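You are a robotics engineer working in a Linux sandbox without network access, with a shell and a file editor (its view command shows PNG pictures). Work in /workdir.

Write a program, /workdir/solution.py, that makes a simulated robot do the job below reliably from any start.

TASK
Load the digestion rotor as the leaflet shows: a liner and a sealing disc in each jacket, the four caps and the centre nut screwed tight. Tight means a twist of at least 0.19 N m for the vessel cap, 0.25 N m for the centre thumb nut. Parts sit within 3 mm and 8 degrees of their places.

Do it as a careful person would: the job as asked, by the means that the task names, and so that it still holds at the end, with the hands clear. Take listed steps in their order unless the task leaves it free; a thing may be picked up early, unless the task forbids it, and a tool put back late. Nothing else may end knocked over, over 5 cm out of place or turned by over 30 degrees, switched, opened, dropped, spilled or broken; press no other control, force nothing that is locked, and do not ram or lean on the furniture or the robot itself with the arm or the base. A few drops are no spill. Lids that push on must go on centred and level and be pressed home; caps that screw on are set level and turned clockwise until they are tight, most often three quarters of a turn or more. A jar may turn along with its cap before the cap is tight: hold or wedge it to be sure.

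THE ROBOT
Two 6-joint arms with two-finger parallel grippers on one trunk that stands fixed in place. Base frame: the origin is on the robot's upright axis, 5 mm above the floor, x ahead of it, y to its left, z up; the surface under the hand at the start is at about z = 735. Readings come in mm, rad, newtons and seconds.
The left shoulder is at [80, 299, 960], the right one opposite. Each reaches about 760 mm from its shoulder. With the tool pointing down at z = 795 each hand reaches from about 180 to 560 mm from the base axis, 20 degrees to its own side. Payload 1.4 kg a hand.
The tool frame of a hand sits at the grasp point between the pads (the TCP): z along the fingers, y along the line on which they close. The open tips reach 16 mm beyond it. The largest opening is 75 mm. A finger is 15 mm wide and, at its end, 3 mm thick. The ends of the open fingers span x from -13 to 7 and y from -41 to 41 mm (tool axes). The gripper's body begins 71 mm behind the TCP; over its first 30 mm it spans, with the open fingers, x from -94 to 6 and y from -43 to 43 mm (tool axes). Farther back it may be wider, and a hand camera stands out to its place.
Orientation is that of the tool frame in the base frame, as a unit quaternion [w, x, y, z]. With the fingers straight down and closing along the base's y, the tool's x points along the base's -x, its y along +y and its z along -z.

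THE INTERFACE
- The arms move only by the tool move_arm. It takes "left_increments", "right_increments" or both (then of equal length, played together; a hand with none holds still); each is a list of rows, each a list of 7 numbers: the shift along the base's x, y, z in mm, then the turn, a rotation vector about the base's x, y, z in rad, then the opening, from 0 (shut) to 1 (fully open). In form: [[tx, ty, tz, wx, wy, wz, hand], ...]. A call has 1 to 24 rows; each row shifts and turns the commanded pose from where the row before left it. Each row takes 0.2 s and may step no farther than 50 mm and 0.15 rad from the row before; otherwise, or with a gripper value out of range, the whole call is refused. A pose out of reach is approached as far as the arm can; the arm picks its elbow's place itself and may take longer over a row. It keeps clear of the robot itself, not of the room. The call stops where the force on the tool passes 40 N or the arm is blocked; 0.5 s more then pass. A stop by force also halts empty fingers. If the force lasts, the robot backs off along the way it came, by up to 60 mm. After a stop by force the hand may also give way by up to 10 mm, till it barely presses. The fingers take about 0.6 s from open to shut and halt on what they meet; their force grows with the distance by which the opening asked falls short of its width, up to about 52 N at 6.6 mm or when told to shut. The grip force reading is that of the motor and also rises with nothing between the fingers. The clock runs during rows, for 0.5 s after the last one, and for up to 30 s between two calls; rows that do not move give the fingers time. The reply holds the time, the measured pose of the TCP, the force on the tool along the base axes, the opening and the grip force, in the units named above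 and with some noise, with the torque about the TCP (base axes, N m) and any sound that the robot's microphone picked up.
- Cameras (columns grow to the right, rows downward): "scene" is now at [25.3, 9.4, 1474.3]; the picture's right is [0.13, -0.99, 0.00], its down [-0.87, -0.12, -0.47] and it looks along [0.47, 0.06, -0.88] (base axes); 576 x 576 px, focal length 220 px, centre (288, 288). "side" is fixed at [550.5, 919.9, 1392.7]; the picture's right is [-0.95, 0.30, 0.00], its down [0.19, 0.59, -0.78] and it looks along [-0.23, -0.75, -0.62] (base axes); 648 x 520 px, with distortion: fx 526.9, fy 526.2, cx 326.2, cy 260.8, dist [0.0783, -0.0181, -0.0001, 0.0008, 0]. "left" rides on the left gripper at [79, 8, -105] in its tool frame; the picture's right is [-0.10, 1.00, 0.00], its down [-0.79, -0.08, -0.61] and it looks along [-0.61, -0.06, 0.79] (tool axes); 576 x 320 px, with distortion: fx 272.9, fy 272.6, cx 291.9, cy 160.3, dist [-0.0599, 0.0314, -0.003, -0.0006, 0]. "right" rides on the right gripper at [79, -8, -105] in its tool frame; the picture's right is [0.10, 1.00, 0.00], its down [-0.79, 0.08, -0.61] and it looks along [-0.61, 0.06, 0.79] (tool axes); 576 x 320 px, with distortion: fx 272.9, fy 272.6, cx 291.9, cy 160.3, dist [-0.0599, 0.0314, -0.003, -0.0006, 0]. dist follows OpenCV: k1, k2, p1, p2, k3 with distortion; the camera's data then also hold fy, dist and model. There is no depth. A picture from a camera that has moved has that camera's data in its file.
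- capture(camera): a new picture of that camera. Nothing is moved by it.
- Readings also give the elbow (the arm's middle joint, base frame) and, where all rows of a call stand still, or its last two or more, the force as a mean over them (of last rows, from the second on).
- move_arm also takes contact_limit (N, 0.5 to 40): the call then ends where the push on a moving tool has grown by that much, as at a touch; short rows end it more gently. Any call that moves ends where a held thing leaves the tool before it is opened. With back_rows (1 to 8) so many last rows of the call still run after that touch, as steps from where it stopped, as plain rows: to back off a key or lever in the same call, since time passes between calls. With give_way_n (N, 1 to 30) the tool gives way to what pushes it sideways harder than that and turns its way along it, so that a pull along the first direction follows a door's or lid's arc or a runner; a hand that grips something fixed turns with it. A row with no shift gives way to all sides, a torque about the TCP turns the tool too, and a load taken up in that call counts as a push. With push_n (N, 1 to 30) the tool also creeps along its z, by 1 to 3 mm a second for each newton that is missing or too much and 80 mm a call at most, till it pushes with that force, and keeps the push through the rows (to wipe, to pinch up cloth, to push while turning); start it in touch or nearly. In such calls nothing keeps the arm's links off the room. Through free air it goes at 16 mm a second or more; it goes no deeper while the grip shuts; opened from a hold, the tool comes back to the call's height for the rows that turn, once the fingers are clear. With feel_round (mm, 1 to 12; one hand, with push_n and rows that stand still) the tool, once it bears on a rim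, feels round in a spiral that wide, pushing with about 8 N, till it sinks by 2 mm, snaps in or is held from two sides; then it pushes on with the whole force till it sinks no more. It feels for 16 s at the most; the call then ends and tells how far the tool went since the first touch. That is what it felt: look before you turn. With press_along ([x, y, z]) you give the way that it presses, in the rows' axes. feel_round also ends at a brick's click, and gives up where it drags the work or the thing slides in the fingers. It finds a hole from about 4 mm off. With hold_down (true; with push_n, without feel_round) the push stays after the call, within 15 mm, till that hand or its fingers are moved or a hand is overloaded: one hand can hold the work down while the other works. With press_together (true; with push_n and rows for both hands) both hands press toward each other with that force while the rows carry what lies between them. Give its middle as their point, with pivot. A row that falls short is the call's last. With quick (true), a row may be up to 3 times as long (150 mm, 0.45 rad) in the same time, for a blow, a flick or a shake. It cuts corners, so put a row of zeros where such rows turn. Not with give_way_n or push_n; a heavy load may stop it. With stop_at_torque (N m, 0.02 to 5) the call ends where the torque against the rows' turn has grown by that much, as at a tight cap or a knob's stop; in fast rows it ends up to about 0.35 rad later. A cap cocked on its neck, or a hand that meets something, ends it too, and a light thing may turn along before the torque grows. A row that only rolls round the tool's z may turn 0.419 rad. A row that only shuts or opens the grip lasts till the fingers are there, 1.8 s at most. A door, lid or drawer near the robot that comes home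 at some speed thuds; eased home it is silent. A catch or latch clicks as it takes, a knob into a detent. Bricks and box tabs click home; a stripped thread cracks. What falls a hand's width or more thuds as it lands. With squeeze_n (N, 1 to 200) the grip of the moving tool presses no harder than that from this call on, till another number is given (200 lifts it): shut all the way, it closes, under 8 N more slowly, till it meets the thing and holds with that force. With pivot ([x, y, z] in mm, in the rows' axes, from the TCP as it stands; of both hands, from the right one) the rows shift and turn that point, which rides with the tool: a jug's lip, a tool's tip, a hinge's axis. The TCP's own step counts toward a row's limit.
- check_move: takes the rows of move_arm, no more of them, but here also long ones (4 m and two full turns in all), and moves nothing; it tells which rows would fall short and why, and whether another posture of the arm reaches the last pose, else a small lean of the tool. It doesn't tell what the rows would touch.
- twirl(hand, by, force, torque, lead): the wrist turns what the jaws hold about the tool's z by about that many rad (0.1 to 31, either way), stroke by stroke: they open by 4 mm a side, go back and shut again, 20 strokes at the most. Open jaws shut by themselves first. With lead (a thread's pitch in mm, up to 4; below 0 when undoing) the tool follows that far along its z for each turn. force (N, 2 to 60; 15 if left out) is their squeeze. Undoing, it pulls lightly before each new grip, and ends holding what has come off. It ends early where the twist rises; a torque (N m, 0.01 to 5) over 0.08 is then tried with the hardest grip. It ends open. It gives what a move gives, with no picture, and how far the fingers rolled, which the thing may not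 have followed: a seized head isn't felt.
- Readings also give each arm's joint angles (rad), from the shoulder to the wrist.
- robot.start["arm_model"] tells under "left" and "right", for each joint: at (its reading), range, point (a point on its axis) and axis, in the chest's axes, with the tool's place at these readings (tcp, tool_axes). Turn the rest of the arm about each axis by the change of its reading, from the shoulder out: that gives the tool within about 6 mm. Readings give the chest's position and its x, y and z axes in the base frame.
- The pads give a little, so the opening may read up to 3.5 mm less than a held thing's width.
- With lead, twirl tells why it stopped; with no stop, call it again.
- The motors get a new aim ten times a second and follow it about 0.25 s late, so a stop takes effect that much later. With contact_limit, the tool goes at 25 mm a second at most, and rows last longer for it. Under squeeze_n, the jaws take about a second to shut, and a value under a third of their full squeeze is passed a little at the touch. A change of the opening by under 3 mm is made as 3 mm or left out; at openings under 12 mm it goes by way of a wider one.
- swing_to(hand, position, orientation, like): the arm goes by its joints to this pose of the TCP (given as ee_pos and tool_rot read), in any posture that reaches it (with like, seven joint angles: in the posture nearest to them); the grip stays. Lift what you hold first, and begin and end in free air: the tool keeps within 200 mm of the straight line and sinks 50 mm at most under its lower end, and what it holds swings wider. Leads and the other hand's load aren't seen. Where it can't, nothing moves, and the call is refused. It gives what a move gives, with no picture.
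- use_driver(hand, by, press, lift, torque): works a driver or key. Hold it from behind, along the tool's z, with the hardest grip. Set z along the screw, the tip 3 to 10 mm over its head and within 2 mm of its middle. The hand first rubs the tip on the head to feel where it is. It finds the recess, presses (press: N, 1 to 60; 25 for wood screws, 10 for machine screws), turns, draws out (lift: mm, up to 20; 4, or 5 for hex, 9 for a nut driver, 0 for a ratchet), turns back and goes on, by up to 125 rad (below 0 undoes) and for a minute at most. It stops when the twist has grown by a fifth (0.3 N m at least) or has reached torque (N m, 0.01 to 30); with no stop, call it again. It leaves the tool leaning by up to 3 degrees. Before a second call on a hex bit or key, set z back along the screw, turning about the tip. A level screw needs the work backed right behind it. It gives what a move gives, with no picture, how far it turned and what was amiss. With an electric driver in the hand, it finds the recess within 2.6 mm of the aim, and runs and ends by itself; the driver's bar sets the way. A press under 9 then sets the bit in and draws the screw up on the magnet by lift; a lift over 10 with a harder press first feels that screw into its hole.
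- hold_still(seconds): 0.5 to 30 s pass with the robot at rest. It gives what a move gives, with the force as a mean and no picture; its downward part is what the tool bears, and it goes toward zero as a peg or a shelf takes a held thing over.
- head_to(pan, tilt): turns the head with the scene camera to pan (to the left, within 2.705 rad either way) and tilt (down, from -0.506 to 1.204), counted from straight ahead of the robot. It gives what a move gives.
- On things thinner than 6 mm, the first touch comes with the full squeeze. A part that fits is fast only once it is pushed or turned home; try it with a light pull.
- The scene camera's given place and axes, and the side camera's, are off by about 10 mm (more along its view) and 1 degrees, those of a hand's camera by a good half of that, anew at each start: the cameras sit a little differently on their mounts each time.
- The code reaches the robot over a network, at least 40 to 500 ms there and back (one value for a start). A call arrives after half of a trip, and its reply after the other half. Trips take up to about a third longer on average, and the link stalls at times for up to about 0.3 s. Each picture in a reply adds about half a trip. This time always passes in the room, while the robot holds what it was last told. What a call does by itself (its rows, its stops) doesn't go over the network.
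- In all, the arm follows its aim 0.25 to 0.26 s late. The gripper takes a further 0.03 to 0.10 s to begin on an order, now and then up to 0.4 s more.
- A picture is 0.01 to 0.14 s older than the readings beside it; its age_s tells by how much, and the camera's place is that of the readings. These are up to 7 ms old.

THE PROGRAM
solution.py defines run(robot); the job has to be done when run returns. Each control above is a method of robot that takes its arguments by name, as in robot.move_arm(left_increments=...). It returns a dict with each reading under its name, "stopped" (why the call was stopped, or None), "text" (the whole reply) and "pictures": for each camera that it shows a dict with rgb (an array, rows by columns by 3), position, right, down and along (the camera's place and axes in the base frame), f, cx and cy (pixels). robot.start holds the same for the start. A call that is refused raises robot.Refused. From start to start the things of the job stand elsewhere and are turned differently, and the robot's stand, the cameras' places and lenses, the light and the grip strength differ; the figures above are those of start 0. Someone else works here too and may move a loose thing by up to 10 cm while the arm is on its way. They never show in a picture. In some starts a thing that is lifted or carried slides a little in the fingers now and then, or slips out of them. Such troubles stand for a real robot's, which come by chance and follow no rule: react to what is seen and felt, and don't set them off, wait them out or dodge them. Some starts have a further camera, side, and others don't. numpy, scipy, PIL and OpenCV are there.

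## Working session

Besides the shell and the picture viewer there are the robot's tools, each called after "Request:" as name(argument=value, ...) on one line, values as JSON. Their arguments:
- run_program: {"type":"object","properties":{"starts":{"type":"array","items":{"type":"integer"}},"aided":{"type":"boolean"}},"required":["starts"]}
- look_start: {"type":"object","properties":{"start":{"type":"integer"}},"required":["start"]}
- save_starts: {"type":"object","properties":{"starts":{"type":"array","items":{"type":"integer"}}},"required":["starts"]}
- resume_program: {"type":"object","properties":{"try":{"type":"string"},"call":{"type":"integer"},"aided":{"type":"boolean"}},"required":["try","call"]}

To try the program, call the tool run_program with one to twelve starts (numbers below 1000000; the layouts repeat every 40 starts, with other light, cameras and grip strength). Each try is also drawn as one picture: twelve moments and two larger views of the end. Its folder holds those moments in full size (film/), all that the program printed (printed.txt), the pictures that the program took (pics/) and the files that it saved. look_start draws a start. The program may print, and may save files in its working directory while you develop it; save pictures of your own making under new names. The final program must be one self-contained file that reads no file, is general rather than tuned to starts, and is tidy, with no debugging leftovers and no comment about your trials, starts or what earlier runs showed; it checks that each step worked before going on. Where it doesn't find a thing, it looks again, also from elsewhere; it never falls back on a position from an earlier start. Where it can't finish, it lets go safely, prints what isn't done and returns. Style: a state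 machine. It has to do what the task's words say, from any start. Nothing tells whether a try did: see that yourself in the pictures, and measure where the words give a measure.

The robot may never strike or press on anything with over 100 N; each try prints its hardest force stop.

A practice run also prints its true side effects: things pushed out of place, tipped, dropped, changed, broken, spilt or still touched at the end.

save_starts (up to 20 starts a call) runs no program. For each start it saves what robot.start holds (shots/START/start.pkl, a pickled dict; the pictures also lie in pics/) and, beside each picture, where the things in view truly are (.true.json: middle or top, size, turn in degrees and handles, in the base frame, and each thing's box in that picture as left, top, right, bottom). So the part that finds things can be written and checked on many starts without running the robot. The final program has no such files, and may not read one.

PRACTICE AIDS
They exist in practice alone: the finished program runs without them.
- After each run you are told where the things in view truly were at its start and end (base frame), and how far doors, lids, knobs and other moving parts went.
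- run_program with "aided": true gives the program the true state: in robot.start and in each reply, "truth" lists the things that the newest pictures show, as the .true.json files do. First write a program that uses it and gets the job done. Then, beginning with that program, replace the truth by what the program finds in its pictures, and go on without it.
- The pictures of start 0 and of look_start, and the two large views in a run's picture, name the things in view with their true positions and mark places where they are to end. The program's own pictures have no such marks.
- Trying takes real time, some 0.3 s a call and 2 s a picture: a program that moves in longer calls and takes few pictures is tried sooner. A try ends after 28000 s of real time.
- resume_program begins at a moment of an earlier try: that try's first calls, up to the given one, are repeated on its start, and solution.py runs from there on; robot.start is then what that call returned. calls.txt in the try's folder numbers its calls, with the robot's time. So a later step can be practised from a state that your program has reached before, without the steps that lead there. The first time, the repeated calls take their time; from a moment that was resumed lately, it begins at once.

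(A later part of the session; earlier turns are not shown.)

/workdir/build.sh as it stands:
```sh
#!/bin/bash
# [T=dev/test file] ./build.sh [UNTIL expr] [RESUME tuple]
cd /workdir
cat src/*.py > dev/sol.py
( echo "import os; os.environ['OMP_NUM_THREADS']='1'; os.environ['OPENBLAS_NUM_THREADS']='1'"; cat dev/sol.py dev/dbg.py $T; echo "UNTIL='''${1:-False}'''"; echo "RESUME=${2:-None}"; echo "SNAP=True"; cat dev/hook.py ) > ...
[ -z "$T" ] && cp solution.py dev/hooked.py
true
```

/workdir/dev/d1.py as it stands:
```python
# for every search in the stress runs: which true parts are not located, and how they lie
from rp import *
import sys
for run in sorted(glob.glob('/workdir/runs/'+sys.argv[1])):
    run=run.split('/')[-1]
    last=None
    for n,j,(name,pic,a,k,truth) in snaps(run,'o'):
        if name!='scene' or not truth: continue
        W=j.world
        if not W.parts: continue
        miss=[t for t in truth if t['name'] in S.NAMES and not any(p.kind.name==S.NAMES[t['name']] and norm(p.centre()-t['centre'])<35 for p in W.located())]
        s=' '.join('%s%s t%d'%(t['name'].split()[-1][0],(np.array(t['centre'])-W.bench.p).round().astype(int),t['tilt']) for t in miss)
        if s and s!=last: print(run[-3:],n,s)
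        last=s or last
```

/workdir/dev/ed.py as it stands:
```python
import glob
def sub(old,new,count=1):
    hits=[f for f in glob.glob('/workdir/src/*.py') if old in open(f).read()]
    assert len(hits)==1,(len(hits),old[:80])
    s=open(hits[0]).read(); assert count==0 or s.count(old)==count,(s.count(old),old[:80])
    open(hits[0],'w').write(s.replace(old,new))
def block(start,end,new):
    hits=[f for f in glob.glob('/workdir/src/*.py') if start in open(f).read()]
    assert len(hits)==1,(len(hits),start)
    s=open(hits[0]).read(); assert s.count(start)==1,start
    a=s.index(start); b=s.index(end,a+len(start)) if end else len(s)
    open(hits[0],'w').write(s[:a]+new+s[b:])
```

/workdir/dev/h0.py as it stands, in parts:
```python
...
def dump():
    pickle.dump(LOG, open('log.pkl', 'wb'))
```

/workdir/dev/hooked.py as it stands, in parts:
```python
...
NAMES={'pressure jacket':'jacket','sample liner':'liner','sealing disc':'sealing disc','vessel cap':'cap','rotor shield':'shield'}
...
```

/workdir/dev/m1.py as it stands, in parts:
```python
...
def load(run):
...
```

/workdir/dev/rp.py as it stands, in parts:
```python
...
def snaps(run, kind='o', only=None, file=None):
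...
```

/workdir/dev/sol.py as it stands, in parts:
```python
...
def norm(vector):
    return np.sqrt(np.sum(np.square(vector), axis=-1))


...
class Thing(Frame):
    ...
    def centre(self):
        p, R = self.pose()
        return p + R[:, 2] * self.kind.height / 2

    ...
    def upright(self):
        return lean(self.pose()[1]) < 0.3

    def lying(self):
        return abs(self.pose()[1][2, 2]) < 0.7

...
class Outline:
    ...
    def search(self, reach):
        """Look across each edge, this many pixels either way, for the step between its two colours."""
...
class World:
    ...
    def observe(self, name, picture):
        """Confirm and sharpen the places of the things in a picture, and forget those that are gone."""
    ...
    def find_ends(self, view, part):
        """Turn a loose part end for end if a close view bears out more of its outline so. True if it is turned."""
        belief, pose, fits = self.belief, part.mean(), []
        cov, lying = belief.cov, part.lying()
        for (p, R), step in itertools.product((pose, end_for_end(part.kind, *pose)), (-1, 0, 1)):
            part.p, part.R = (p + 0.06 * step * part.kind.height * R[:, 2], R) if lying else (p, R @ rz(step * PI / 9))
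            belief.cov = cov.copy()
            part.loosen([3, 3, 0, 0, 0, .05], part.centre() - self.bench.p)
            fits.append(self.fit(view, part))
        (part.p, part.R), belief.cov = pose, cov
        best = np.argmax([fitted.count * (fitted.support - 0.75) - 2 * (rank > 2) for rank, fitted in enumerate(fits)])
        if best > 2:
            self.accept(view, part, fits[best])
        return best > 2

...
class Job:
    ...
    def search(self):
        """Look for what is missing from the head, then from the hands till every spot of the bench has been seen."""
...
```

View /workdir/v/a.png

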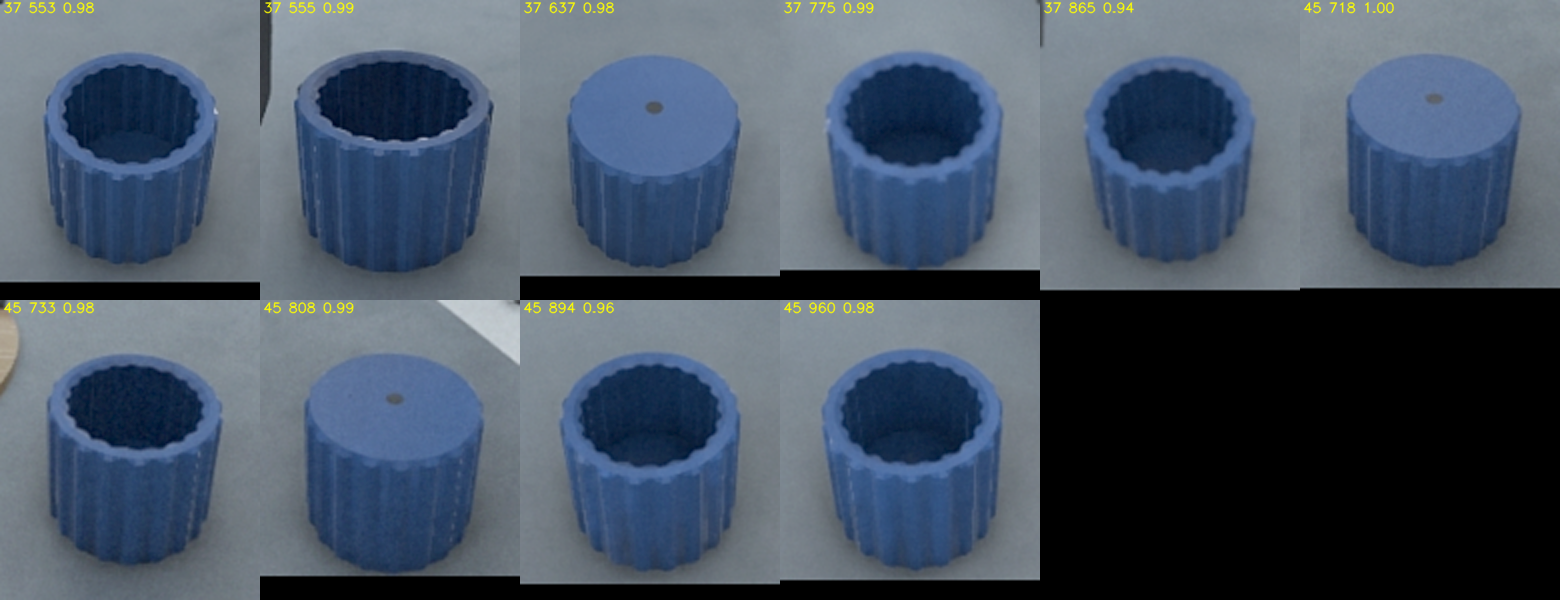

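```bash
cd /workdir && rm -f runs/037*/snaps.pkl && ./build.sh && cd dev && cat > e6.py <<'E'
# both ends' fits at each approach of a standing part
from rp import *
from multiprocessing import Pool
import re
def job(run):
    out=[]; ns=[]; st=None
    for l in open('../runs/%s/out.txt'%run):
        if l.startswith('=='): st=l.split()[4]
        m=re.search(r'#(\d+) look [lr]',l)
        if m and st=='approach': ns.append(int(m.group(1))); st=None
    for n,j,(name,pic,a,k,truth) in snaps(run,'o',ns):
        W=j.world; t=j.plan.part; v=W.observe(name,pic)
        if t.seen_in is not v or t.lying(): continue
        tr=[u['tilt'] for u in truth if S.NAMES.get(u['name'])==t.kind.name and norm(u['centre']-t.centre())<30]
        fits=[]; f0=W.fit
        W.fit=lambda *a,**k: (fits.append(f0(*a,**k)),fits[-1])[1]
        up_=t.upright(); r=W.find_ends(v,t)
        out.append((run,n,t.kind.name,up_,tr[0] if tr else None,[(f.support,f.count) for f in fits],r))
    return out
if __name__=='__main__':
    res=sum(Pool(2).map(job,[f.split('/')[-1] for f in glob.glob('../runs/041*')],1),[]); pickle.dump(res,open('e6.pkl','wb'))
E
time python e6.py; cat > e6s.py <<'E'
import pickle,numpy as np
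res=pickle.load(open('e6.pkl','rb'))
for s0 in (0.3,0.45,0.6,0.75):
    G={}
    for run,n,kind,up,tilt,f,r in res:
        f=np.array(f); sc=f[:,1]*(f[:,0]-s0); d=sc[3:].max()-sc[:3].max()
        G.setdefault((kind,'?' if tilt is None else 'inv' if tilt>90 else 'up'),[]).append(d if up else -d)
    print(s0)
    for g,v in sorted(G.items()): v=np.sort(v); print('  ',g,len(v),v[:3].round(),v[-4:].round())
E
python e6s.py
```

```text
0.3
   ('cap', '?') 33 [-11. -10.  -9.] [13. 14. 14. 15.]
   ('cap', 'inv') 12 [6. 8. 8.] [11. 11. 13. 14.]
   ('cap', 'up') 33 [-11. -11. -11.] [-7. -7. -7. -7.]
   ('jacket', '?') 1 [-2.] [-2.]
   ('jacket', 'up') 74 [-39. -36. -36.] [-14. -12. -12.   2.]
   ('liner', 'up') 66 [-53. -53. -53.] [-31. -28. -26. -26.]
   ('sealing disc', 'inv') 13 [36. 48. 52.] [59. 59. 59. 67.]
   ('sealing disc', 'up') 63 [-47. -47. -47.] [-36. -35. -34. -23.]
0.45
   ('cap', '?') 33 [-15. -14. -13.] [ 9. 11. 11. 11.]
   ('cap', 'inv') 12 [3. 4. 5.] [ 8.  8.  9. 10.]
   ('cap', 'up') 33 [-15. -15. -15.] [-11. -11. -11. -10.]
   ('jacket', '?') 1 [-0.] [-0.]
   ('jacket', 'up') 74 [-34. -32. -32.] [-11.  -9.  -9.   2.]
   ('liner', 'up') 66 [-48. -48. -48.] [-27. -23. -21. -21.]
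   ('sealing disc', 'inv') 13 [31. 46. 50.] [57. 57. 57. 61.]
   ('sealing disc', 'up') 63 [-53. -53. -53.] [-38. -36. -36. -20.]
0.6
   ('cap', '?') 33 [-20. -17. -17.] [6. 7. 7. 8.]
   ('cap', 'inv') 12 [-1.  1.  2.] [4. 5. 6. 6.]
   ('cap', 'up') 33 [-19. -19. -19.] [-14. -14. -14. -14.]
   ('jacket', '?') 1 [1.] [1.]
   ('jacket', 'up') 74 [-30. -28. -28.] [-8. -7. -6.  3.]
   ('liner', 'up') 66 [-44. -44. -43.] [-22. -18. -16. -16.]
   ('sealing disc', 'inv') 13 [27. 45. 48.] [55. 55. 55. 56.]
   ('sealing disc', 'up') 63 [-59. -58. -58.] [-41. -38. -35. -16.]
0.75
   ('cap', '?') 33 [-24. -21. -21.] [3. 3. 3. 6.]
   ('cap', 'inv') 12 [-4. -3. -1.] [1. 1. 2. 3.]
   ('cap', 'up') 33 [-24. -24. -23.] [-18. -17. -17. -17.]
   ('jacket', '?') 1 [2.] [2.]
   ('jacket', 'up') 74 [-26. -24. -24.] [-5. -4. -3.  3.]
   ('liner', 'up') 66 [-39. -39. -39.] [-18. -14. -11. -11.]
   ('sealing disc', 'inv') 13 [23. 43. 46.] [53. 53. 54. 54.]
   ('sealing disc', 'up') 63 [-64. -64. -64.] [-45. -40. -35. -13.]
real	0m38.208s
user	1m11.464s
sys	0m1.973s
```

```bash
cd /workdir/dev && python - <<'E'
from ed import *
sub("        best = np.argmax([fitted.count * (fitted.support - 0.75) - 2 * (rank > 2) for rank, fitted in enumerate(fits)])","""        par = 0.75 if lying else 0.35
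        best = np.argmax([fitted.count * (fitted.support - par) - 2 * (rank > 2) for rank, fitted in enumerate(fits)])""")
import pickle,numpy as np
for run,n,kind,up,tilt,f,r in pickle.load(open('e6.pkl','rb')):
    f=np.array(f); sc=f[:,1]*(f[:,0]-.35); d=sc[3:].max()-sc[:3].max()
    if kind=='jacket' and d>-13: print(run,n,up,tilt,f.round(2).tolist(),r)
E
cd ..; ls dev/T_*; for s in 39 52 48 51 47; do python dev/sm.py "041_start$s" | cut -c1-2500 | sed 's/<TESTDROP[^>]*>/DROP/g'; done; python dev/d1.py '041_start39' | head -5;  python dev/d1.py '041_start52' | head -8
```

```text
041_start48 137 True 0 [[0.88, 68.0], [0.89, 68.0], [0.88, 69.0], [0.72, 47.0], [0.9, 48.0], [0.78, 47.0]] False
041_start48 201 True 0 [[0.86, 77.0], [0.89, 77.0], [0.88, 77.0], [0.76, 53.0], [0.86, 57.0], [0.8, 54.0]] False
041_start48 259 True 0 [[0.88, 69.0], [0.88, 68.0], [0.88, 69.0], [0.76, 46.0], [0.86, 50.0], [0.75, 47.0]] False
041_start146 157 False 0 [[0.85, 55.0], [0.84, 56.0], [0.96, 56.0], [0.84, 60.0], [0.86, 58.0], [0.89, 59.0]] False
041_start146 194 False None [[0.84, 54.0], [0.9, 49.0], [0.89, 49.0], [0.83, 59.0], [0.83, 58.0], [0.79, 58.0]] False
dev/T_drag.py
dev/T_drop.py
dev/T_noscrew.py
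dev/T_shield.py
dev/T_twist.py
041_start39  SEARCH13 J J J78:g[down] J J122:g[down] J142:gc DROP[REC149] SEARCH152 SEARCH310 SEARCH462 SEARCH610 SEARCH780 J904: SEARCH908 J1062: SEARCH1067 J1193: SEARCH1198
041_start52  SEARCH14 J J J J109:g DROP[REC116] SEARCH119 J239:g[down] J253:g[down] J L L330:gc DROP[REC338] SEARCH341 L462:gc DROP[REC470] SEARCH473 L L619:g[down] L drag drag L674: SEARCH677 drag L802: SEARCH805 L915: SEARCH919 drag L1043: SEARCH1046 drag drag L1177: SEARCH1180 drag drag
041_start48  SEARCH14 drag drag J61:gc DROP[REC70] SEARCH73 J SEARCH110 J116:gc DROP[REC123] SEARCH126(FLIP) J J164:g[down] J183:g[down] J J226:g[down] J241:g[down] J SEARCH290 L294:g DROP[REC302] SEARCH305 L310:gc DROP[REC318] SEARCH321 L327:g DROP[REC335] SEARCH338 L343:gc DROP[REC350] SEARCH353 L358:g[down] L L395:g[down] SEARCH409 L L446:g[down] SEARCH463 L drag drag drag drag drag drag drag drag drag drag drag drag drag drag SEARCH635 drag drag drag drag drag drag SEARCH696 SEARCH701 SEARCH706 SEARCH711 finish <Not done: 1 x liner not in place, 4 x sealing disc not in place, 4 x cap not in place, 1 x>
041_start51  SEARCH14 J J56:gc DROP[REC65] SEARCH68(FLIP) J J110:gc DROP[REC119] SEARCH122 J129:g[down] SEARCH146 J J181:g[down] J197:g[down] J214:gc <DROP1>[REC223] SEARCH226 J233:g[down] SEARCH247 J L287:gc DROP[REC297] SEARCH300 L305:gc DROP[REC312] SEARCH315 L L350:g[down] L L394:g[down] SEARCH408 L L441:g[down] L457:g[down] <DROP1>[REC467] SEARCH470 L476:g[down] SEARCH490 L D517:gc DROP[REC525] SEARCH528 D533:gc DROP[REC540] SEARCH543 D D568:gcacacair D592:g[down] D610: D D639:g[down] SEARCH654 D C683:gc DROP[REC692] SEARCH695 C701:gcairS C722:gc DROP[REC729] SEARCH732 C738:g[down] C752:g DROP[REC762] SEARCH765 C770:gcairS C798:g[down] C818:g[down] C835:gcairS SEARCH864 SEARCH876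 SEARCH886 SEARCH896 finish <Not done: 1 x cap not in place, 1 x shield not in place, 1 x centre nut not in place>
041_start47  SEARCH14 J19:gc DROP[REC28] SEARCH31 J38:gc DROP[REC46] SEARCH49(FLIP) J J90:g DROP[REC97] SEARCH100 J105:g[down] J J150:g[down] J J195:g[down] J209:g[down] J L L277:gc DROP[REC286] SEARCH289 L L324:g L334:g[down] L348:g[down] L L389: L392: drag L404: drag drag L425: drag L438: drag drag SEARCH461 L466:g[down] L D D D557:gc DROP[REC565] SEARCH568 D573: SEARCH577 D587: D590:g DROP[REC597] SEARCH600 D605:gcair(T z5.5 l4.4) D D646:g[down] D661: D C688:gc DROP[REC696] SEARCH699 C704:gcairS C726:gcaiaiaiaiaiaiai[down] C806:gc DROP[REC815] SEARCH818 C823:g DROP[REC831] SEARCH834 C840:gcairS C862:(FLIP) C865:(FLIP) C869:g[down] C883:g[down] C900:gcairS C928:g[down] C945:g[down] C961:gca(HB)irS
t39 152 d[-140  260 -730] t180 j[ 186  307 -720] t90
t39 310 d[-140  260 -729] t180 j[ 186  307 -719] t90
t39 780 d[-140  260 -728] t180 j[ 186  307 -718] t90
t52 119 j[283   5  19] t90 d[ 448  136 -727] t56
t52 122 j[283   5  19] t90 d[ 474  154 -727] t56
t52 239 d[ 474  154 -728] t56
t52 341 l[494 197  23] t72 d[ 474  154 -728] t56
t52 462 d[ 474  154 -728] t56
t52 473 l[609 370  14] t87 d[ 474  154 -728] t56
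t52 593 d[ 474  154 -728] t56
t52 677 l[493 199  22] t72 d[ 474  154 -728] t56
```

```bash
cd /workdir && ls && ls runs | tail -20 && wc -l src/*.py && cat build.sh
```

```text
build.sh
dev
mont.py
pics
runs
shots
solution.py
src
start0
tools_sum.py
v
037_start50
037_start51
037_start52
038_start48
039_start48
040_start48
040_start8
040_start88
041_start146
041_start37
041_start38
041_start39
041_start44
041_start45
041_start46
041_start47
041_start48
041_start50
041_start51
041_start52
   209 src/10_geometry.py
   135 src/20_belief.py
   145 src/30_things.py
   286 src/40_view.py
   465 src/50_world.py
   353 src/60_plan.py
   155 src/70_arm.py
   649 src/80_job.py
  2397 total
#!/bin/bash
# [T=dev/test file] ./build.sh [UNTIL expr] [RESUME tuple]
cd /workdir
cat src/*.py > dev/sol.py
( echo "import os; os.environ['OMP_NUM_THREADS']='1'; os.environ['OPENBLAS_NUM_THREADS']='1'"; cat dev/sol.py dev/dbg.py $T; echo "UNTIL='''${1:-False}'''"; echo "RESUME=${2:-None}"; echo "SNAP=True"; cat dev/hook.py ) > solution.py
[ -z "$T" ] && cp solution.py dev/hooked.py
true
```

```bash
cd /workdir && cat src/80_job.py
```

```text
# ---------------------------------------------------------------- the job

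# A place for one part: the thing that takes it, and the foot of the seated part in that thing's frame.
Seat = namedtuple('Seat', 'kind base foot')
Thread = namedtuple('Thread', 'angle length torque')
SKEWS = (0.0, 0.8, -0.8)     # directions to look from, one after another
THREADS = {CAP.name: Thread(6 * PI, 7.5, 0.19), NUT.name: Thread(12.16 * PI, 7.6, 0.25)}


class Job:
    """The state machine: each state is a method that returns the next state."""

    def __init__(self, robot):
        self.robot, self.world = robot, World(robot.start)
        self.arms = {}
        self.arms.update({side: Arm(robot, self.world, side, self.arms) for side in SIDES})
        self.arm = self.arms['left']
        self.plan = None
        self.tight = set()
        self.turned = 0.0           # how far the cap or nut in work has been turned
        self.found = 0              # how many things the last search left located
        self.setbacks = Counter()   # by part and state
        self.failed = []            # plans that did not work, and where the part was then

    def run(self):
        state = self.survey
        while state:
            try:
                state = state()
            except (Stopped, self.robot.Refused) as trouble:
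                print('A move did not go through:', trouble)
                state = self.recover if self.may_retry(None, 'move', 40) else \
                    self.finish if self.may_retry(None, 'finish', 3) else self.report

    # ---- looking

    def use(self, side):
        if side != self.arm.side:
            self.arm.park()
        self.arm = self.arms[side]
        return self.arm

    def glance(self):
        return self.world.observe('scene', self.robot.capture(camera='scene')['pictures']['scene'])

    def overview(self):
        for arm in self.arms.values():
            arm.park()
        return self.glance()

    def look_at(self, target, skew=0.0, sides=None, axis=None):
        sides = sides or sorted(SIDES, key=lambda side: side != self.arm.side)
        side, q = viewing_angles(self.world, sides, target, skew, axis)
        if side is None:
            return None
        arm = self.use(side)
        arm.gap = FULL_GAP
        arm.travel(q)
        return arm.look()

    def look_past(self, p, R):
        """Look at the rotor from beside this pose, at which the held shield would hide it."""
        arm, obstacles = self.arm, Obstacles(self.world)
        places, shape = (p + 120 * R[:, 1], p - 120 * R[:, 1]), np.vstack([hand_points(arm.tool.gap), carried_points(arm.held())])
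        costs = [posture_cost(arm.tool, place, R, shape, obstacles, 0) + 0.02 * apart(place, arm.tool.pose()[0]) for place in places]
        if min(costs) < math.inf:
            arm.reach(places[np.argmin(costs)], R)
            arm.look()

    def dismiss(self, part):
        self.world.dismissed += [] if part.certain else [(part.kind, part.centre())]
        part.parent = None

    def lose(self, part):
        """Note that a part has fallen or toppled at about its place."""
        self.world.falls[part.kind.name] = part.centre()
        part.put(None, *part.pose(), np.zeros(6))

    def find_in(self, view):
        """Find missing parts in a view, and look more closely at those that may be something else."""
        world = self.world
        for _ in range(30):
            world.find_missing(view)
            part = next((part for part in world.parts if part.parent is world.bench and not part.certain), None)
            if part is None:
                break
            skew = SKEWS[world.dismissals(part.kind, part.centre()) % 3]
            view = self.look_at(part.centre(), skew, axis=part.R[:, 2] if part.lying() else None)
            if view and part.seen_in is view and part.lying():
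                world.find_ends(view, part)
            if not part.certain:
                self.dismiss(part)

    # ---- planning

    def may_retry(self, part, step, limit):
        self.setbacks[part, step] += 1
        return self.setbacks[part, step] <= limit

    def note_failure(self):
        self.failed.append((self.plan, self.plan.part.centre()))

    def failures(self, part, within=math.inf):
        return [plan for plan, place in self.failed if plan.part is part and apart(place, part.centre()) < within]

    def taking_costs(self, part):
        costs = bench_costs(self.world, part, grip_place(part)) + 3 * len(self.failures(part, 20))
        for plan in self.failures(part):
            likeness = np.exp(-(wrap(YAWS - plan.yaw) / 0.5) ** 2 - ((TILTS[:, None] - plan.tilt) / 0.3) ** 2)
            costs[SIDES.index(plan.side)] += 3 * likeness
        return costs

    def seated(self, kind, base=None):
        return [part for part in self.world.parts
                if part.kind is kind and isinstance(part.parent, Thing) and base in (None, part.parent)]

    def slack(self):
        return [part for part in self.seated(CAP) + self.seated(NUT) if part not in self.tight]

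    def open_seats(self, kind):
        rotor = self.world.rotor
        if kind is JACKET:
            return [Seat(kind, rotor, socket + up(kind.seat)) for socket in SOCKETS
                    if all(apart(socket, jacket.p) > 20 for jacket in self.seated(JACKET))]
        bases, floor = ([rotor], 0) if kind.count == 1 else (self.seated(JACKET), JACKET.seat)
        return [Seat(kind, base, up(kind.seat - floor)) for base in bases if not self.seated(kind, base)]

    def around(self, kind, base):
        """The obstacles for a hand that works on a part of this kind: all but the stack that the part is on."""
        stack = [part for part in self.world.loose(kind) if part.perched()]
        if base is not self.world.rotor:
            stack += [base] + [part for part in self.world.parts if part.parent is base]
        elif kind is not JACKET:
            stack += [base] + self.seated(kind)
        return Obstacles(self.world, stack)

    @staticmethod
    def place_of(seat):
        p, R = seat.base.pose()
        mouth = p + R @ (seat.foot + up(seat.kind.entry - seat.kind.seat))
        return mouth - up(seat.kind.entry - seat.kind.seat)

    def make_plan(self, parts, seats):
        """The cheapest way to bring one of the upright parts to one of the seats, if need be by way of the bench."""
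        world, kind = self.world, parts[0].kind
        taking = [self.taking_costs(part) for part in parts]
        putting = [posture_costs(world, self.place_of(seat) + up(kind.grip), release_gap(kind),
                                 self.around(kind, seat.base), kind.entry - kind.seat + 22) + low_view(kind) for seat in seats]
        plans = []
        for part, take in zip(parts, taking):
            turn = bearing(world.rotor.R[:, 0]) - bearing(part.R[:, 0]) if part.flats_known else None
            for seat, put in zip(seats, putting):
                cost, side, tilt, yaw = best_pair(take, put, turn)
                plans.append(Plan(cost + (side != self.arm.side), part, side, tilt, yaw, seat))
        if min(plan.cost for plan in plans) > 6:
            part, take = min(zip(parts, taking), key=lambda pair: pair[1].min())
            plans.append(plan_relay(world, part, take, putting))
        return cheapest(plans)

    def plan_aside(self, part):
        return plan_relay(self.world, part, self.taking_costs(part), [low_view(part.kind)[None]])

    def plan_ahead(self):
        """How to bring out, while there is still room, a part that the loaded rotor would shut in."""
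        world, (middle, _) = self.world, self.world.rotor.pose()
        loaded = Obstacles(world, world.parts, [(*middle[:2], SHIELD.radius, middle[2] + SHIELD.seat)])
        for part in world.parts:
            if part.parent is world.bench and part.upright() and apart(part.p, middle) < 300 and \
                    posture_costs(world, grip_place(part), pick_gap(part.kind), loaded, HOVER).min() > 15:
                plan = self.plan_aside(part)
                plan = plan if plan.cost < DRAG_COST else cheapest([plan, plan_dragging(world, part)])
                if plan.cost < math.inf and self.may_retry(part, 'ahead', 14):
                    return plan
        return NO_PLAN

    def plan_taking(self, parts):
        """How to seat one of the parts, or else how to stand one up."""
        upright = [part for part in parts if part.upright()]
        plans = [self.make_plan(upright, self.open_seats(parts[0].kind))] if upright else []
        if cheapest(plans).cost > DRAG_COST:
            plans += [plan_righting(self.world, part, 7 * len(self.failures(part, 20)), self.setbacks[part, 'laid'])
                      for part in parts if part not in upright]
        return cheapest(plans)

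    def plan_clearing(self, part):
        """How to set aside a neighbour that is in the way of taking a part."""
        bench = self.world.bench
        neighbours = [other for other in self.world.parts if other is not part and other.parent is bench and
                      other.upright() and apart(other.p, part.centre()) < other.kind.radius + other.kind.height + 45]
        plans = [self.plan_aside(other) for other in neighbours if self.setbacks[other, 'set down'] < 3]
        plan = cheapest([plan._replace(cost=0.3 * plan.cost + 0.1 * apart(plan.part.p, part.centre())) for plan in plans if plan.part])
        if plan.cost == math.inf:
            return NO_PLAN
        for other in neighbours:
            other.parent = None
        onward = self.plan_taking([part]).cost
        for other in neighbours:
            other.parent = bench
        return plan._replace(cost=plan.cost + onward)

    def plan_step(self, kind):
        """How to take the next part of a kind, or else how to make room for that."""
        parts = [part for part in self.world.loose(kind)
                 if len(self.failures(part)) < 10 and self.setbacks[part, 'set down'] < 25]
        parts = [part for part in parts if part.perched()] or parts
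        plans = [self.plan_taking(parts)] if parts else []
        if cheapest(plans).cost > 20:
            plans += [self.plan_clearing(part) for part in parts]
        if cheapest(plans).cost > DRAG_COST:
            plans += [plan_dragging(self.world, part, 4 * self.setbacks[part, 'drag'])
                      for part in parts if part.p[2] < 50 and self.setbacks[part, 'drag'] < 20]
        return cheapest(plans)

    def upright_tilt(self):
        """The tilt of the tool at which its part is upright."""
        axis = self.arm.held().R[:, 2]
        return math.atan2(-axis[0], -axis[2])

    def holding_pose(self, foot, yaw):
        """The pose of the tool, at this yaw, that holds its part upright with the foot there."""
        part, R = self.arm.held(), tool_axes(yaw, self.upright_tilt())
        R = swing(R @ part.R[:, 2], up(1)) @ R
        return foot - R @ part.p, R

    def leaving_pose(self, spot, R):
        """The pose of the tool, with these axes, at which its part touches the bench with its middle over a spot."""
        part = self.arm.held()
        axis = R @ part.R[:, 2]
        return spot + up(extent(part.kind, -axis[2])) - axis * part.kind.height / 2 - R @ part.p, R

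    def plan_leaving(self):
        """A spot and the tool's axes to leave its part with: as planned, or else upright, or else as it was taken."""
        world, plan, part = self.world, self.plan, self.arm.held()
        spots = ([] if plan.spot is None else [plan.spot]) + free_spots(world, part, 12)
        ways = ([plan.laying] if plan.laying else []) + [(None, self.upright_tilt()), (None, plan.tilt)]
        obstacles, shape = Obstacles(world), hand_points(pick_gap(part.kind))
        least, best = math.inf, (np.r_[part.centre()[:2], world.bench.p[2]], self.arm.tool.pose()[1])
        for rank, ((wanted, tilt), spot) in enumerate(itertools.product(ways, spots)):
            for slack, yaw in grid(SLACKS, YAWS) if least > 2 * rank + 10 else []:
                R = tool_axes(yaw, tilt + slack)
                cost = posture_cost(self.arm.tool, *self.leaving_pose(spot, R), shape, obstacles, HOVER)
                cost += 2 * rank + SLACK_COST * abs(slack) + (0 if wanted is None else 8 * abs(wrap(yaw - wanted)))
                if cost < least:
                    least, best = cost, (spot, R)
        return best

    def matching_yaw(self, yaw):
        """The nearest yaw of the tool at which a held jacket's flats match the sockets'."""
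        part = self.arm.held()
        if part.kind is not JACKET or not self.plan.seat:
            return yaw
        flats = self.holding_pose(np.zeros(3), yaw)[1] @ part.R[:, 0]
        return yaw + wrap(bearing(self.world.rotor.R[:, 0]) - bearing(flats), PI / 3)

    def best_holding_yaw(self, foot, obstacles, rise):
        shape = hand_points(release_gap(self.arm.held().kind))
        yaws = {round(wrap(self.matching_yaw(yaw)), 4) for yaw in YAWS}
        cost, yaw = min((posture_cost(self.arm.tool, *self.holding_pose(foot, yaw), shape, obstacles, rise), yaw)
                        for yaw in yaws)
        return yaw if cost < math.inf else None

    def over_seat(self, height):
        """The pose that holds the part over its seat; after two misses the aim is varied in a spiral."""
        misses = self.setbacks[self.plan.part, 'insert']
        shift = rz(2.4 * misses) @ [1.5 * math.sqrt(max(0, misses - 1)), 0, height]
        return self.holding_pose(self.place_of(self.plan.seat) + shift, self.matching_yaw(self.plan.yaw))

    def height_over_seat(self):
        return self.plan.part.pose()[0][2] - self.place_of(self.plan.seat)[2]

    def touched_rotor(self, hard=1.0):
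        self.world.rotor.loosen(hard * np.array([.5, .5, 0, 0, 0, .01]))

    def misfit(self, foot, allowed):
        """Look at the part just let go: how far it is from sitting level with its foot there. None if no view shows it."""
        world, part, base = self.world, self.plan.part, self.plan.seat.base
        R, middle = rz(bearing(part.pose_in(base)[1][:, 0])), part.centre()
        part.put(world.bench, *part.pose_in(world.bench), [3, 3, 4, .06, .06, .05])
        for skew in (None, *SKEWS[::-1]):
            view = self.arm.look() if skew is None else self.look_at(middle, skew)
            if view and (world.find_seated(view, part, base, foot, R) or part.seen_in is view):
                p, axes = part.pose_in(base)
                misfit = max(p[2] - foot[2], 22 * lean(axes), 0.4 * apart(p, foot))
                if misfit < allowed:
                    part.put(base, foot, R, [.3, .3, .1, 0, 0, .02] if base is world.rotor else np.zeros(6))
                return misfit
        return None

    def take_back(self, lost=False):
        """Count a part that does not sit in its seat as loose, or as lost."""
        part, bench = self.plan.part, self.world.bench
        part.put(bench, *part.pose_in(bench), [2, 2, 2, .05, .05, .05])
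        if lost:
            self.lose(part)
< truncated lines 295-340 >
...nd sense * (target - self.turned) > 0:
            start, end = middle + sense * (high - middle) * np.array([not stops, -1])
            arm.follow(arc(yaw_now(), start, 0.3), quick=True)
            self.touched_rotor(1 + 4 * stops)
            arm.look()
            arm.settle(*pose(start), GRIP_POINT, 2.5)
            arm.grip(0)
            start = yaw_now()
            brisk = 0 if stops else thread.angle - 1 - self.turned
            slow_from = end if sense < 0 else max(end, start - max(0.08, brisk))
            try:
                arm.follow(arc(start, slow_from, 0.22, -1.5 * sense) + arc(slow_from, end, 0.04, -1.5), free=False,
                           quick=True, stop_at_torque=thread.torque + (0.05 if sense > 0 else 0.5))
                stops = 0
            except Stopped:
                stops = stops + 1 if abs(start - yaw_now()) < 0.35 or sense > 0 and self.turned > thread.angle + 1 else 1
            self.turned += start - yaw_now()
            part.p = seat.foot - up(thread.length * np.clip(self.turned / thread.angle, 0, 1))
            arm.grip(release_gap(kind))
        arm.rise(30)
        self.touched_rotor(5)
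        return stops == 2

    def abandon(self):
        """Note that the plan did not work, and get the hand free for another."""
        self.note_failure()
        if self.arm.held():
            self.plan.part.flats_known = False
            return self.set_down
        self.arm.rise(HOVER)
        return self.choose

    # ---- states

    def survey(self):
        """Find everything from above, then learn each arm's errors by looking at the rotor."""
        world = self.world
        for side in SIDES:
            world.fit_fingers(world.view(side, self.robot.start['pictures'][side]))
        view = self.overview()
        world.find_bench(view)
        world.find_missing(view)
        world.clutter = Clutter(world, view)
        for spot in grid((420, 560, 280), (0, 180, -180, 360, -360), [world.bench.p[2] + 30]):
            if world.rotor.parent is None:
                self.look_at(spot)
        if world.rotor.parent is None:
            return self.finish
        for side in ('right', 'left'):
            for skew in (0.8, -0.8):
                self.look_at(world.rotor.pose()[0] + up(30), skew, [side])
        return self.search

    def search(self):
        """Look for what is missing from the head, then from the hands till every spot of the bench has been seen."""
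        world = self.world
        for _ in range(6):
            dismissed, view = len(world.dismissed), self.overview()
            self.find_in(view)
            if len(world.dismissed) == dismissed:
                break
        spots = 30 * np.unique(np.rint(world.spots / 30), axis=0) + world.bench.p + up(10)
        for thing in world.located():
            spots = spots[norm(spots[:, :2] - thing.centre()[:2]) > thing.kind.radius + 12]
        unlikely = 400.0 * world.plainly_shown(view, spots) + 10 * np.maximum(0, CHEST_PLATE[1][0] - spots[:, 0]) + \
            (norm(spots[:, :2] - self.plan.part.centre()[:2]) if self.plan else spots[:, 0] - spots[:, 1] / 4)
        spots, skew = spots[np.argsort(unlikely)], SKEWS[self.setbacks[None, 'search'] % 3]
        while len(spots) and world.missing():
            view = self.look_at(spots[0], skew)
            seen = world.plainly_shown(view, spots) | (norm(spots - spots[0]) < 45) if view else np.arange(len(spots)) == 0
            spots = spots[~seen]
            self.find_in(view)
        self.found = len(world.located())
        return self.choose

    def choose(self):
        """Take the leaflet's next step."""
        world = self.world
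        self.glance()
        if len(world.located()) < self.found:
            return self.search
        kind = next((kind for kind in LEAFLET_ORDER if self.open_seats(kind)), None)
        plan = self.plan_ahead() if kind is JACKET and not self.seated(JACKET) else NO_PLAN
        plan = plan if plan.cost < math.inf else self.plan_step(kind)
        if plan.cost == math.inf:
            return self.give_up(kind) if kind and self.may_retry(None, 'search', 4) else self.finish
        self.plan = plan
        if plan.dragging is not None:
            return self.drag
        return self.inspect if kind is JACKET and plan.seat and not plan.part.flats_known else self.approach

    def drag(self):
        """Set the shut fingertips on the part and draw it along the bench."""
        plan, part, (offset, R) = self.plan, self.plan.part, self.plan.dragging
        arm = self.use(plan.side)
        self.setbacks[part, 'drag'] += 1
        arm.gap, step = DRAG_GAP, (plan.spot - top_of(part)) / 5
        arm.reach(top_of(part) + offset + up(25), R)
        part.loosen([2, 2, 0, 0, 0, 0])
        arm.look()
        if part.parent is None or arm.off_by(top_of(part) + offset + up(25), R, GRIP_POINT) > 15:
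            return self.choose
        arm.settle(top_of(part) + offset + up(9), R, GRIP_POINT, 2)
        start = top_of(part) + offset - up(max(9, apart(part.p, ARM_BASE[arm.side]) / 40))    # a stretched arm is softer
        arm.glide((start, R, 4), free=False)
        for count in range(1, 6):
            arm.glide((start + count * step, R, 4), free=False)
            part.put(self.world.bench, part.p + step / 2, part.R, [6, 6, .2, .003, .003, .1])
            view = arm.look()
            if part.seen_in is not view or apart(arm.tool.pose()[0], top_of(part) + offset) > 6:
                break
        part.flats_known = False
        arm.rise(HOVER)
        arm.look()
        return self.choose

    def inspect(self):
        """See how the jacket's foot is turned, and plan the grasp accordingly."""
        jacket = self.plan.part
        for skew in SKEWS:
            if jacket.parent and not jacket.flats_known:
                view = self.look_at(jacket.pose()[0] + up(20), skew, [self.plan.side])
                if view and jacket.seen_in is view:
                    self.world.find_flats(view, jacket)
        if jacket.parent:
            self.plan = self.make_plan([jacket], self.open_seats(JACKET))
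        return self.approach if jacket.parent and self.plan.cost < math.inf else self.choose

    def approach(self):
        """Bring the open hand over the part and look at it closely."""
        plan, part = self.plan, self.plan.part
        arm = self.use(plan.side)
        expected, R = grip_place(part), tool_axes(plan.yaw, plan.tilt, plan.bank)
        arm.gap = pick_gap(part.kind)
        arm.reach(expected + up(HOVER) - R @ GRIP_POINT, R)
        part.loosen([2, 2, 0, 0, 0, 0])
        view = arm.look()
        if part.seen_in is view and not part.lying() and self.world.find_ends(view, part):
            return self.choose if self.may_retry(part, 'ends', 8) else self.abandon()
        if part.seen_in is view and apart(grip_place(part), expected) < 12:
            return self.grasp
        self.note_failure()
        if part.seen_in is not view and self.world.showing(view, part)[1] > 0.4:
            self.dismiss(part)
            self.find_in(view)
        return self.choose

    def grasp(self):
        """Lower the fingers round the part, shut them, check the width between them, and lift."""
        arm, part, kind = self.arm, self.plan.part, self.plan.part.kind
        expected, R = grip_place(part), tool_axes(self.plan.yaw, self.plan.tilt, self.plan.bank)
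        arm.glide((expected + up(24) - R @ GRIP_POINT, R, 10), (expected - R @ GRIP_POINT, R, 6))
        view = arm.look()
        part.parent = self.world.bench      # from so low down, something else may hide it
        if arm.off_by(grip_place(part) - R @ GRIP_POINT, R, GRIP_POINT) > 10:
            return self.abandon()
        if kind is JACKET and part.seen_in is view:
            self.world.find_flats(view, part)
        arm.settle(grip_place(part) - R @ GRIP_POINT, R, GRIP_POINT, 1.8)
        arm.grip(0)
        if abs(arm.tool.gap - kind.width) > 4:
            arm.grip(pick_gap(kind))
            return self.abandon()
        p, axes = part.pose_in(arm.tool)
        held, axes = (p + axes[:, 2] * kind.grip) * [1, 0, 1], swing(axes[:, 2], axes[:, 2] * [1, 0, 1]) @ axes
        part.put(arm.tool, held - axes[:, 2] * kind.grip, axes, [1, .4, 1, .012, .015, .02], GRIP_POINT)
        arm.rise(40)
        self.setbacks[part, 'insert'] = self.setbacks[part, 'align'] = 0
        return self.carry if self.plan.seat else self.set_down

    def set_down(self):
        """Put the held part on a free spot, to take it again in a better way."""
        arm, part, (spot, R) = self.arm, self.arm.held(), self.plan_leaving()
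        self.plan = self.plan._replace(seat=None)
        self.setbacks[part, 'set down'] += 1
        arm.reach(*self.leaving_pose(spot + up(30), R))
        arm.look()
        arm.glide((*self.leaving_pose(spot + up(8), R), 10), (*self.leaving_pose(spot - up(2), R), 3), free=False)
        middle, (foot, axes) = part.centre() * [1, 1, 0], resting_pose(part.kind, part.pose()[1])
        arm.grip(pick_gap(part.kind))
        part.put(self.world.bench, middle + foot, axes, [3, 3, .2, .003, .003, .1])
        self.setbacks[part, 'laid'] += not part.upright()
        arm.rise(HOVER)
        view = arm.look()
        if not part.parent or part.seen_in is not view and not part.upright():
            self.lose(part)
        return self.choose

    def carry(self):
        arm, seat, kind = self.arm, self.plan.seat, self.plan.part.kind
        rise = kind.entry - kind.seat + 22
        yaw = self.best_holding_yaw(self.place_of(seat), self.around(kind, seat.base), rise)
        if yaw is None:
            return self.set_down
        self.plan = self.plan._replace(yaw=yaw)
        if kind is SHIELD:
            self.look_past(*self.over_seat(rise))
        arm.reach(*self.over_seat(rise))
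        return self.align

    def align(self):
        """Look at the held part and its seat together, and bring the one just over the other."""
        arm, part = self.arm, self.plan.part
        height = part.kind.entry - part.kind.seat + 5
        for count in range(4):
            view = arm.look()
            if not self.world.find_held(view, part):
                return self.abandon()
            if part.kind is JACKET and not part.flats_known:
                self.world.find_flats(view, part)
            if arm.off_by(*self.over_seat(self.height_over_seat()), np.array([-50, 0, -100])) > 20:
                return self.carry if self.may_retry(part, 'align', 8) else self.abandon()
            if count and arm.off_by(*self.over_seat(height), part.p) < 1.3:
                break
            arm.settle(*self.over_seat(height), part.p, 1.3)
        return self.insert

    def insert(self):
        """Lower the part into its seat; if it does not go in, aim again. A jacket is twisted till its flats match."""
        arm, part = self.arm, self.plan.part
        entry, keyed = part.kind.entry - part.kind.seat, part.kind is JACKET
        home, tries = min(0.6 * entry, 7), 3 * part.flats_known if keyed else 30 if part.kind is SHIELD else 6
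        arm.glide((*self.over_seat(max(-4, entry - 11)), 2.5), free=False)
        if keyed or entry > 8 and self.height_over_seat() < entry - 4.5:
            arm.glide((*self.over_seat(-3), 6), free=False)
        for twist in (0.05, 0.05, 0.05, -0.2, -0.05, -0.05, 0.15):
            if keyed and self.height_over_seat() > home:
                part.R = part.R @ rz(twist)
                arm.glide((*self.over_seat(-3), 6), free=False)
        self.touched_rotor()
        if self.height_over_seat() < home:
            if part.kind is SHIELD:
                self.world.rotor.p = part.pose()[0] * [1, 1, 0]
                self.touched_rotor(10)
            return self.release
        arm.rise(entry + 9 - self.height_over_seat(), 6)
        return self.align if self.may_retry(part, 'insert', tries) else self.abandon()

    def release(self):
        arm, part = self.arm, self.plan.part
        arm.grip(part.kind.width + 3.5)
        arm.grip(release_gap(part.kind))
        part.put(self.world.bench, *part.pose_in(self.world.bench), [2, 2, 2, .05, .05, .05])
        arm.rise(30)
        return self.check

    def check(self):
        """See that the part sits in its seat; a cap or the nut may stand a little proud until its thread catches."""
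        threaded = self.plan.part.kind.name in THREADS
        allowed, self.turned = 3.4 if threaded else 2.4, 0.0
        misfit = self.misfit(self.plan.seat.foot, allowed)
        if misfit is None or misfit >= allowed:
            return self.take_back(lost=misfit is None)
        return self.screw if threaded else self.choose

    def screw(self):
        """Turn a cap or the nut until it is tight, and see that it has gone down its thread."""
        thread = THREADS[self.plan.part.kind.name]
        stopped = self.turn(thread.angle + 20)
        allowed = 5.0 if self.turned > thread.angle - 2 else 2.4
        misfit = self.misfit(self.plan.seat.foot - up(thread.length), allowed)
        if misfit is None:
            return self.take_back(lost=True)
        if not stopped or misfit >= allowed:
            return self.unscrew
        self.tight.add(self.plan.part)
        return self.choose

    def unscrew(self):
        """Undo a cap or nut that has jammed or not caught, to set it on afresh."""
        self.turned = min(self.turned, THREADS[self.plan.part.kind.name].angle)
        return self.finish if self.turn(-3) else self.take_back()

    def recover(self):
        """After a move has ended early, back away and find out how things stand."""
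        arm, plan, part = self.arm, self.plan, self.arm.held()
        self.touched_rotor(5)
        if part and not arm.empty():
            arm.rise(40)
            return self.carry if plan.seat and self.may_retry(part, 'align', 8) else self.abandon()
        if part:
            self.lose(part)
        arm.grip(min(FULL_GAP, max(arm.gap, release_gap(plan.part.kind) if plan else 0)))
        if part and plan.seat and apart(part.p, self.place_of(plan.seat)) < 8:
            arm.rise(15)
            return self.check
        arm.rise(40)
        if plan and plan.part in self.slack():
            return self.screw
        if plan and not part:
            self.note_failure()
        return self.choose

    def finish(self):
        """Put down what is held and take the hands away."""
        if self.arm.held():
            self.set_down()
        for arm in self.arms.values():
            arm.park()
        return self.report

    def report(self):
        undone = ['%d x %s not in place' % (kind.count - len(self.seated(kind)), kind.name)
                  for kind in LEAFLET_ORDER if len(self.seated(kind)) < kind.count]
        undone += ['a %s not tight' % part.kind.name for part in self.slack()]
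        print('Not done: ' + ', '.join(undone) if undone else 'The rotor is loaded; the caps and the nut are tight.')


def run(robot):
    Job(robot).run()
```

```bash
cd /workdir && sed -n 290,345p src/80_job.py
```

```text
        """Count a part that does not sit in its seat as loose, or as lost."""
        part, bench = self.plan.part, self.world.bench
        part.put(bench, *part.pose_in(bench), [2, 2, 2, .05, .05, .05])
        if lost:
            self.lose(part)
        self.note_failure()
        return self.choose

    def give_up(self, kind):
        """Forget the loose parts of a kind, of which none can be taken, and search for others."""
        world = self.world
        world.falls.setdefault(kind.name, world.rotor.p)
        world.dismissed = 3 * [(kind, part.centre()) for part in world.loose(kind)]
        for part in world.loose(kind):
            part.parent = None
        self.failed.clear()
        return self.search

    def turn(self, target):
        """Turn the seated cap or nut stroke by stroke until it has been turned so far clockwise in all.

        True if the twist has stopped the hand twice running before that."""
        part, seat, kind = self.plan.part, self.plan.seat, self.plan.part.kind
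        thread, sense, stops = THREADS[kind.name], np.sign(target - self.turned), 0
        lowest = self.place_of(seat) + up(kind.grip - thread.length)
        costs = posture_costs(self.world, lowest, release_gap(kind), self.around(kind, seat.base), 35)
        side, tilt, low, high = best_stroke(costs, self.arm.side)
        arm, middle = self.use(side), (low + high) / 2

        def pose(yaw, rise=0.0):
            R = tool_axes(yaw, tilt)
            return grip_place(part) + up(rise - 1) - R @ GRIP_POINT, R

        def arc(start, end, step, rise=0.0):
            yaws = np.linspace(start, end, math.ceil(abs(end - start) / step) + 1)[1:]
            path = [arm.tool.solve(*pose(yaw, rise)) for yaw in yaws]
            if any(q is None for q in path):
                raise Stopped('the stroke is out of reach')
            return path

        def yaw_now():
            return middle + wrap(tool_yaw(arm.tool.pose()[1]) - middle)

        arm.gap = release_gap(kind)
        arm.reach(*pose(middle, 28))
        arm.look()
        if arm.off_by(*pose(middle, 28), GRIP_POINT) > 20:
            raise Stopped('the rotor has moved')
        arm.settle(*pose(middle, 28), GRIP_POINT, 3.5)
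        arm.glide((*pose(middle), 6))
        while stops < 2 and sense * (target - self.turned) > 0:
            start, end = middle + sense * (high - middle) * np.array([not stops, -1])
            arm.follow(arc(yaw_now(), start, 0.3), quick=True)
            self.touched_rotor(1 + 4 * stops)
            arm.look()
            arm.settle(*pose(start), GRIP_POINT, 2.5)
```

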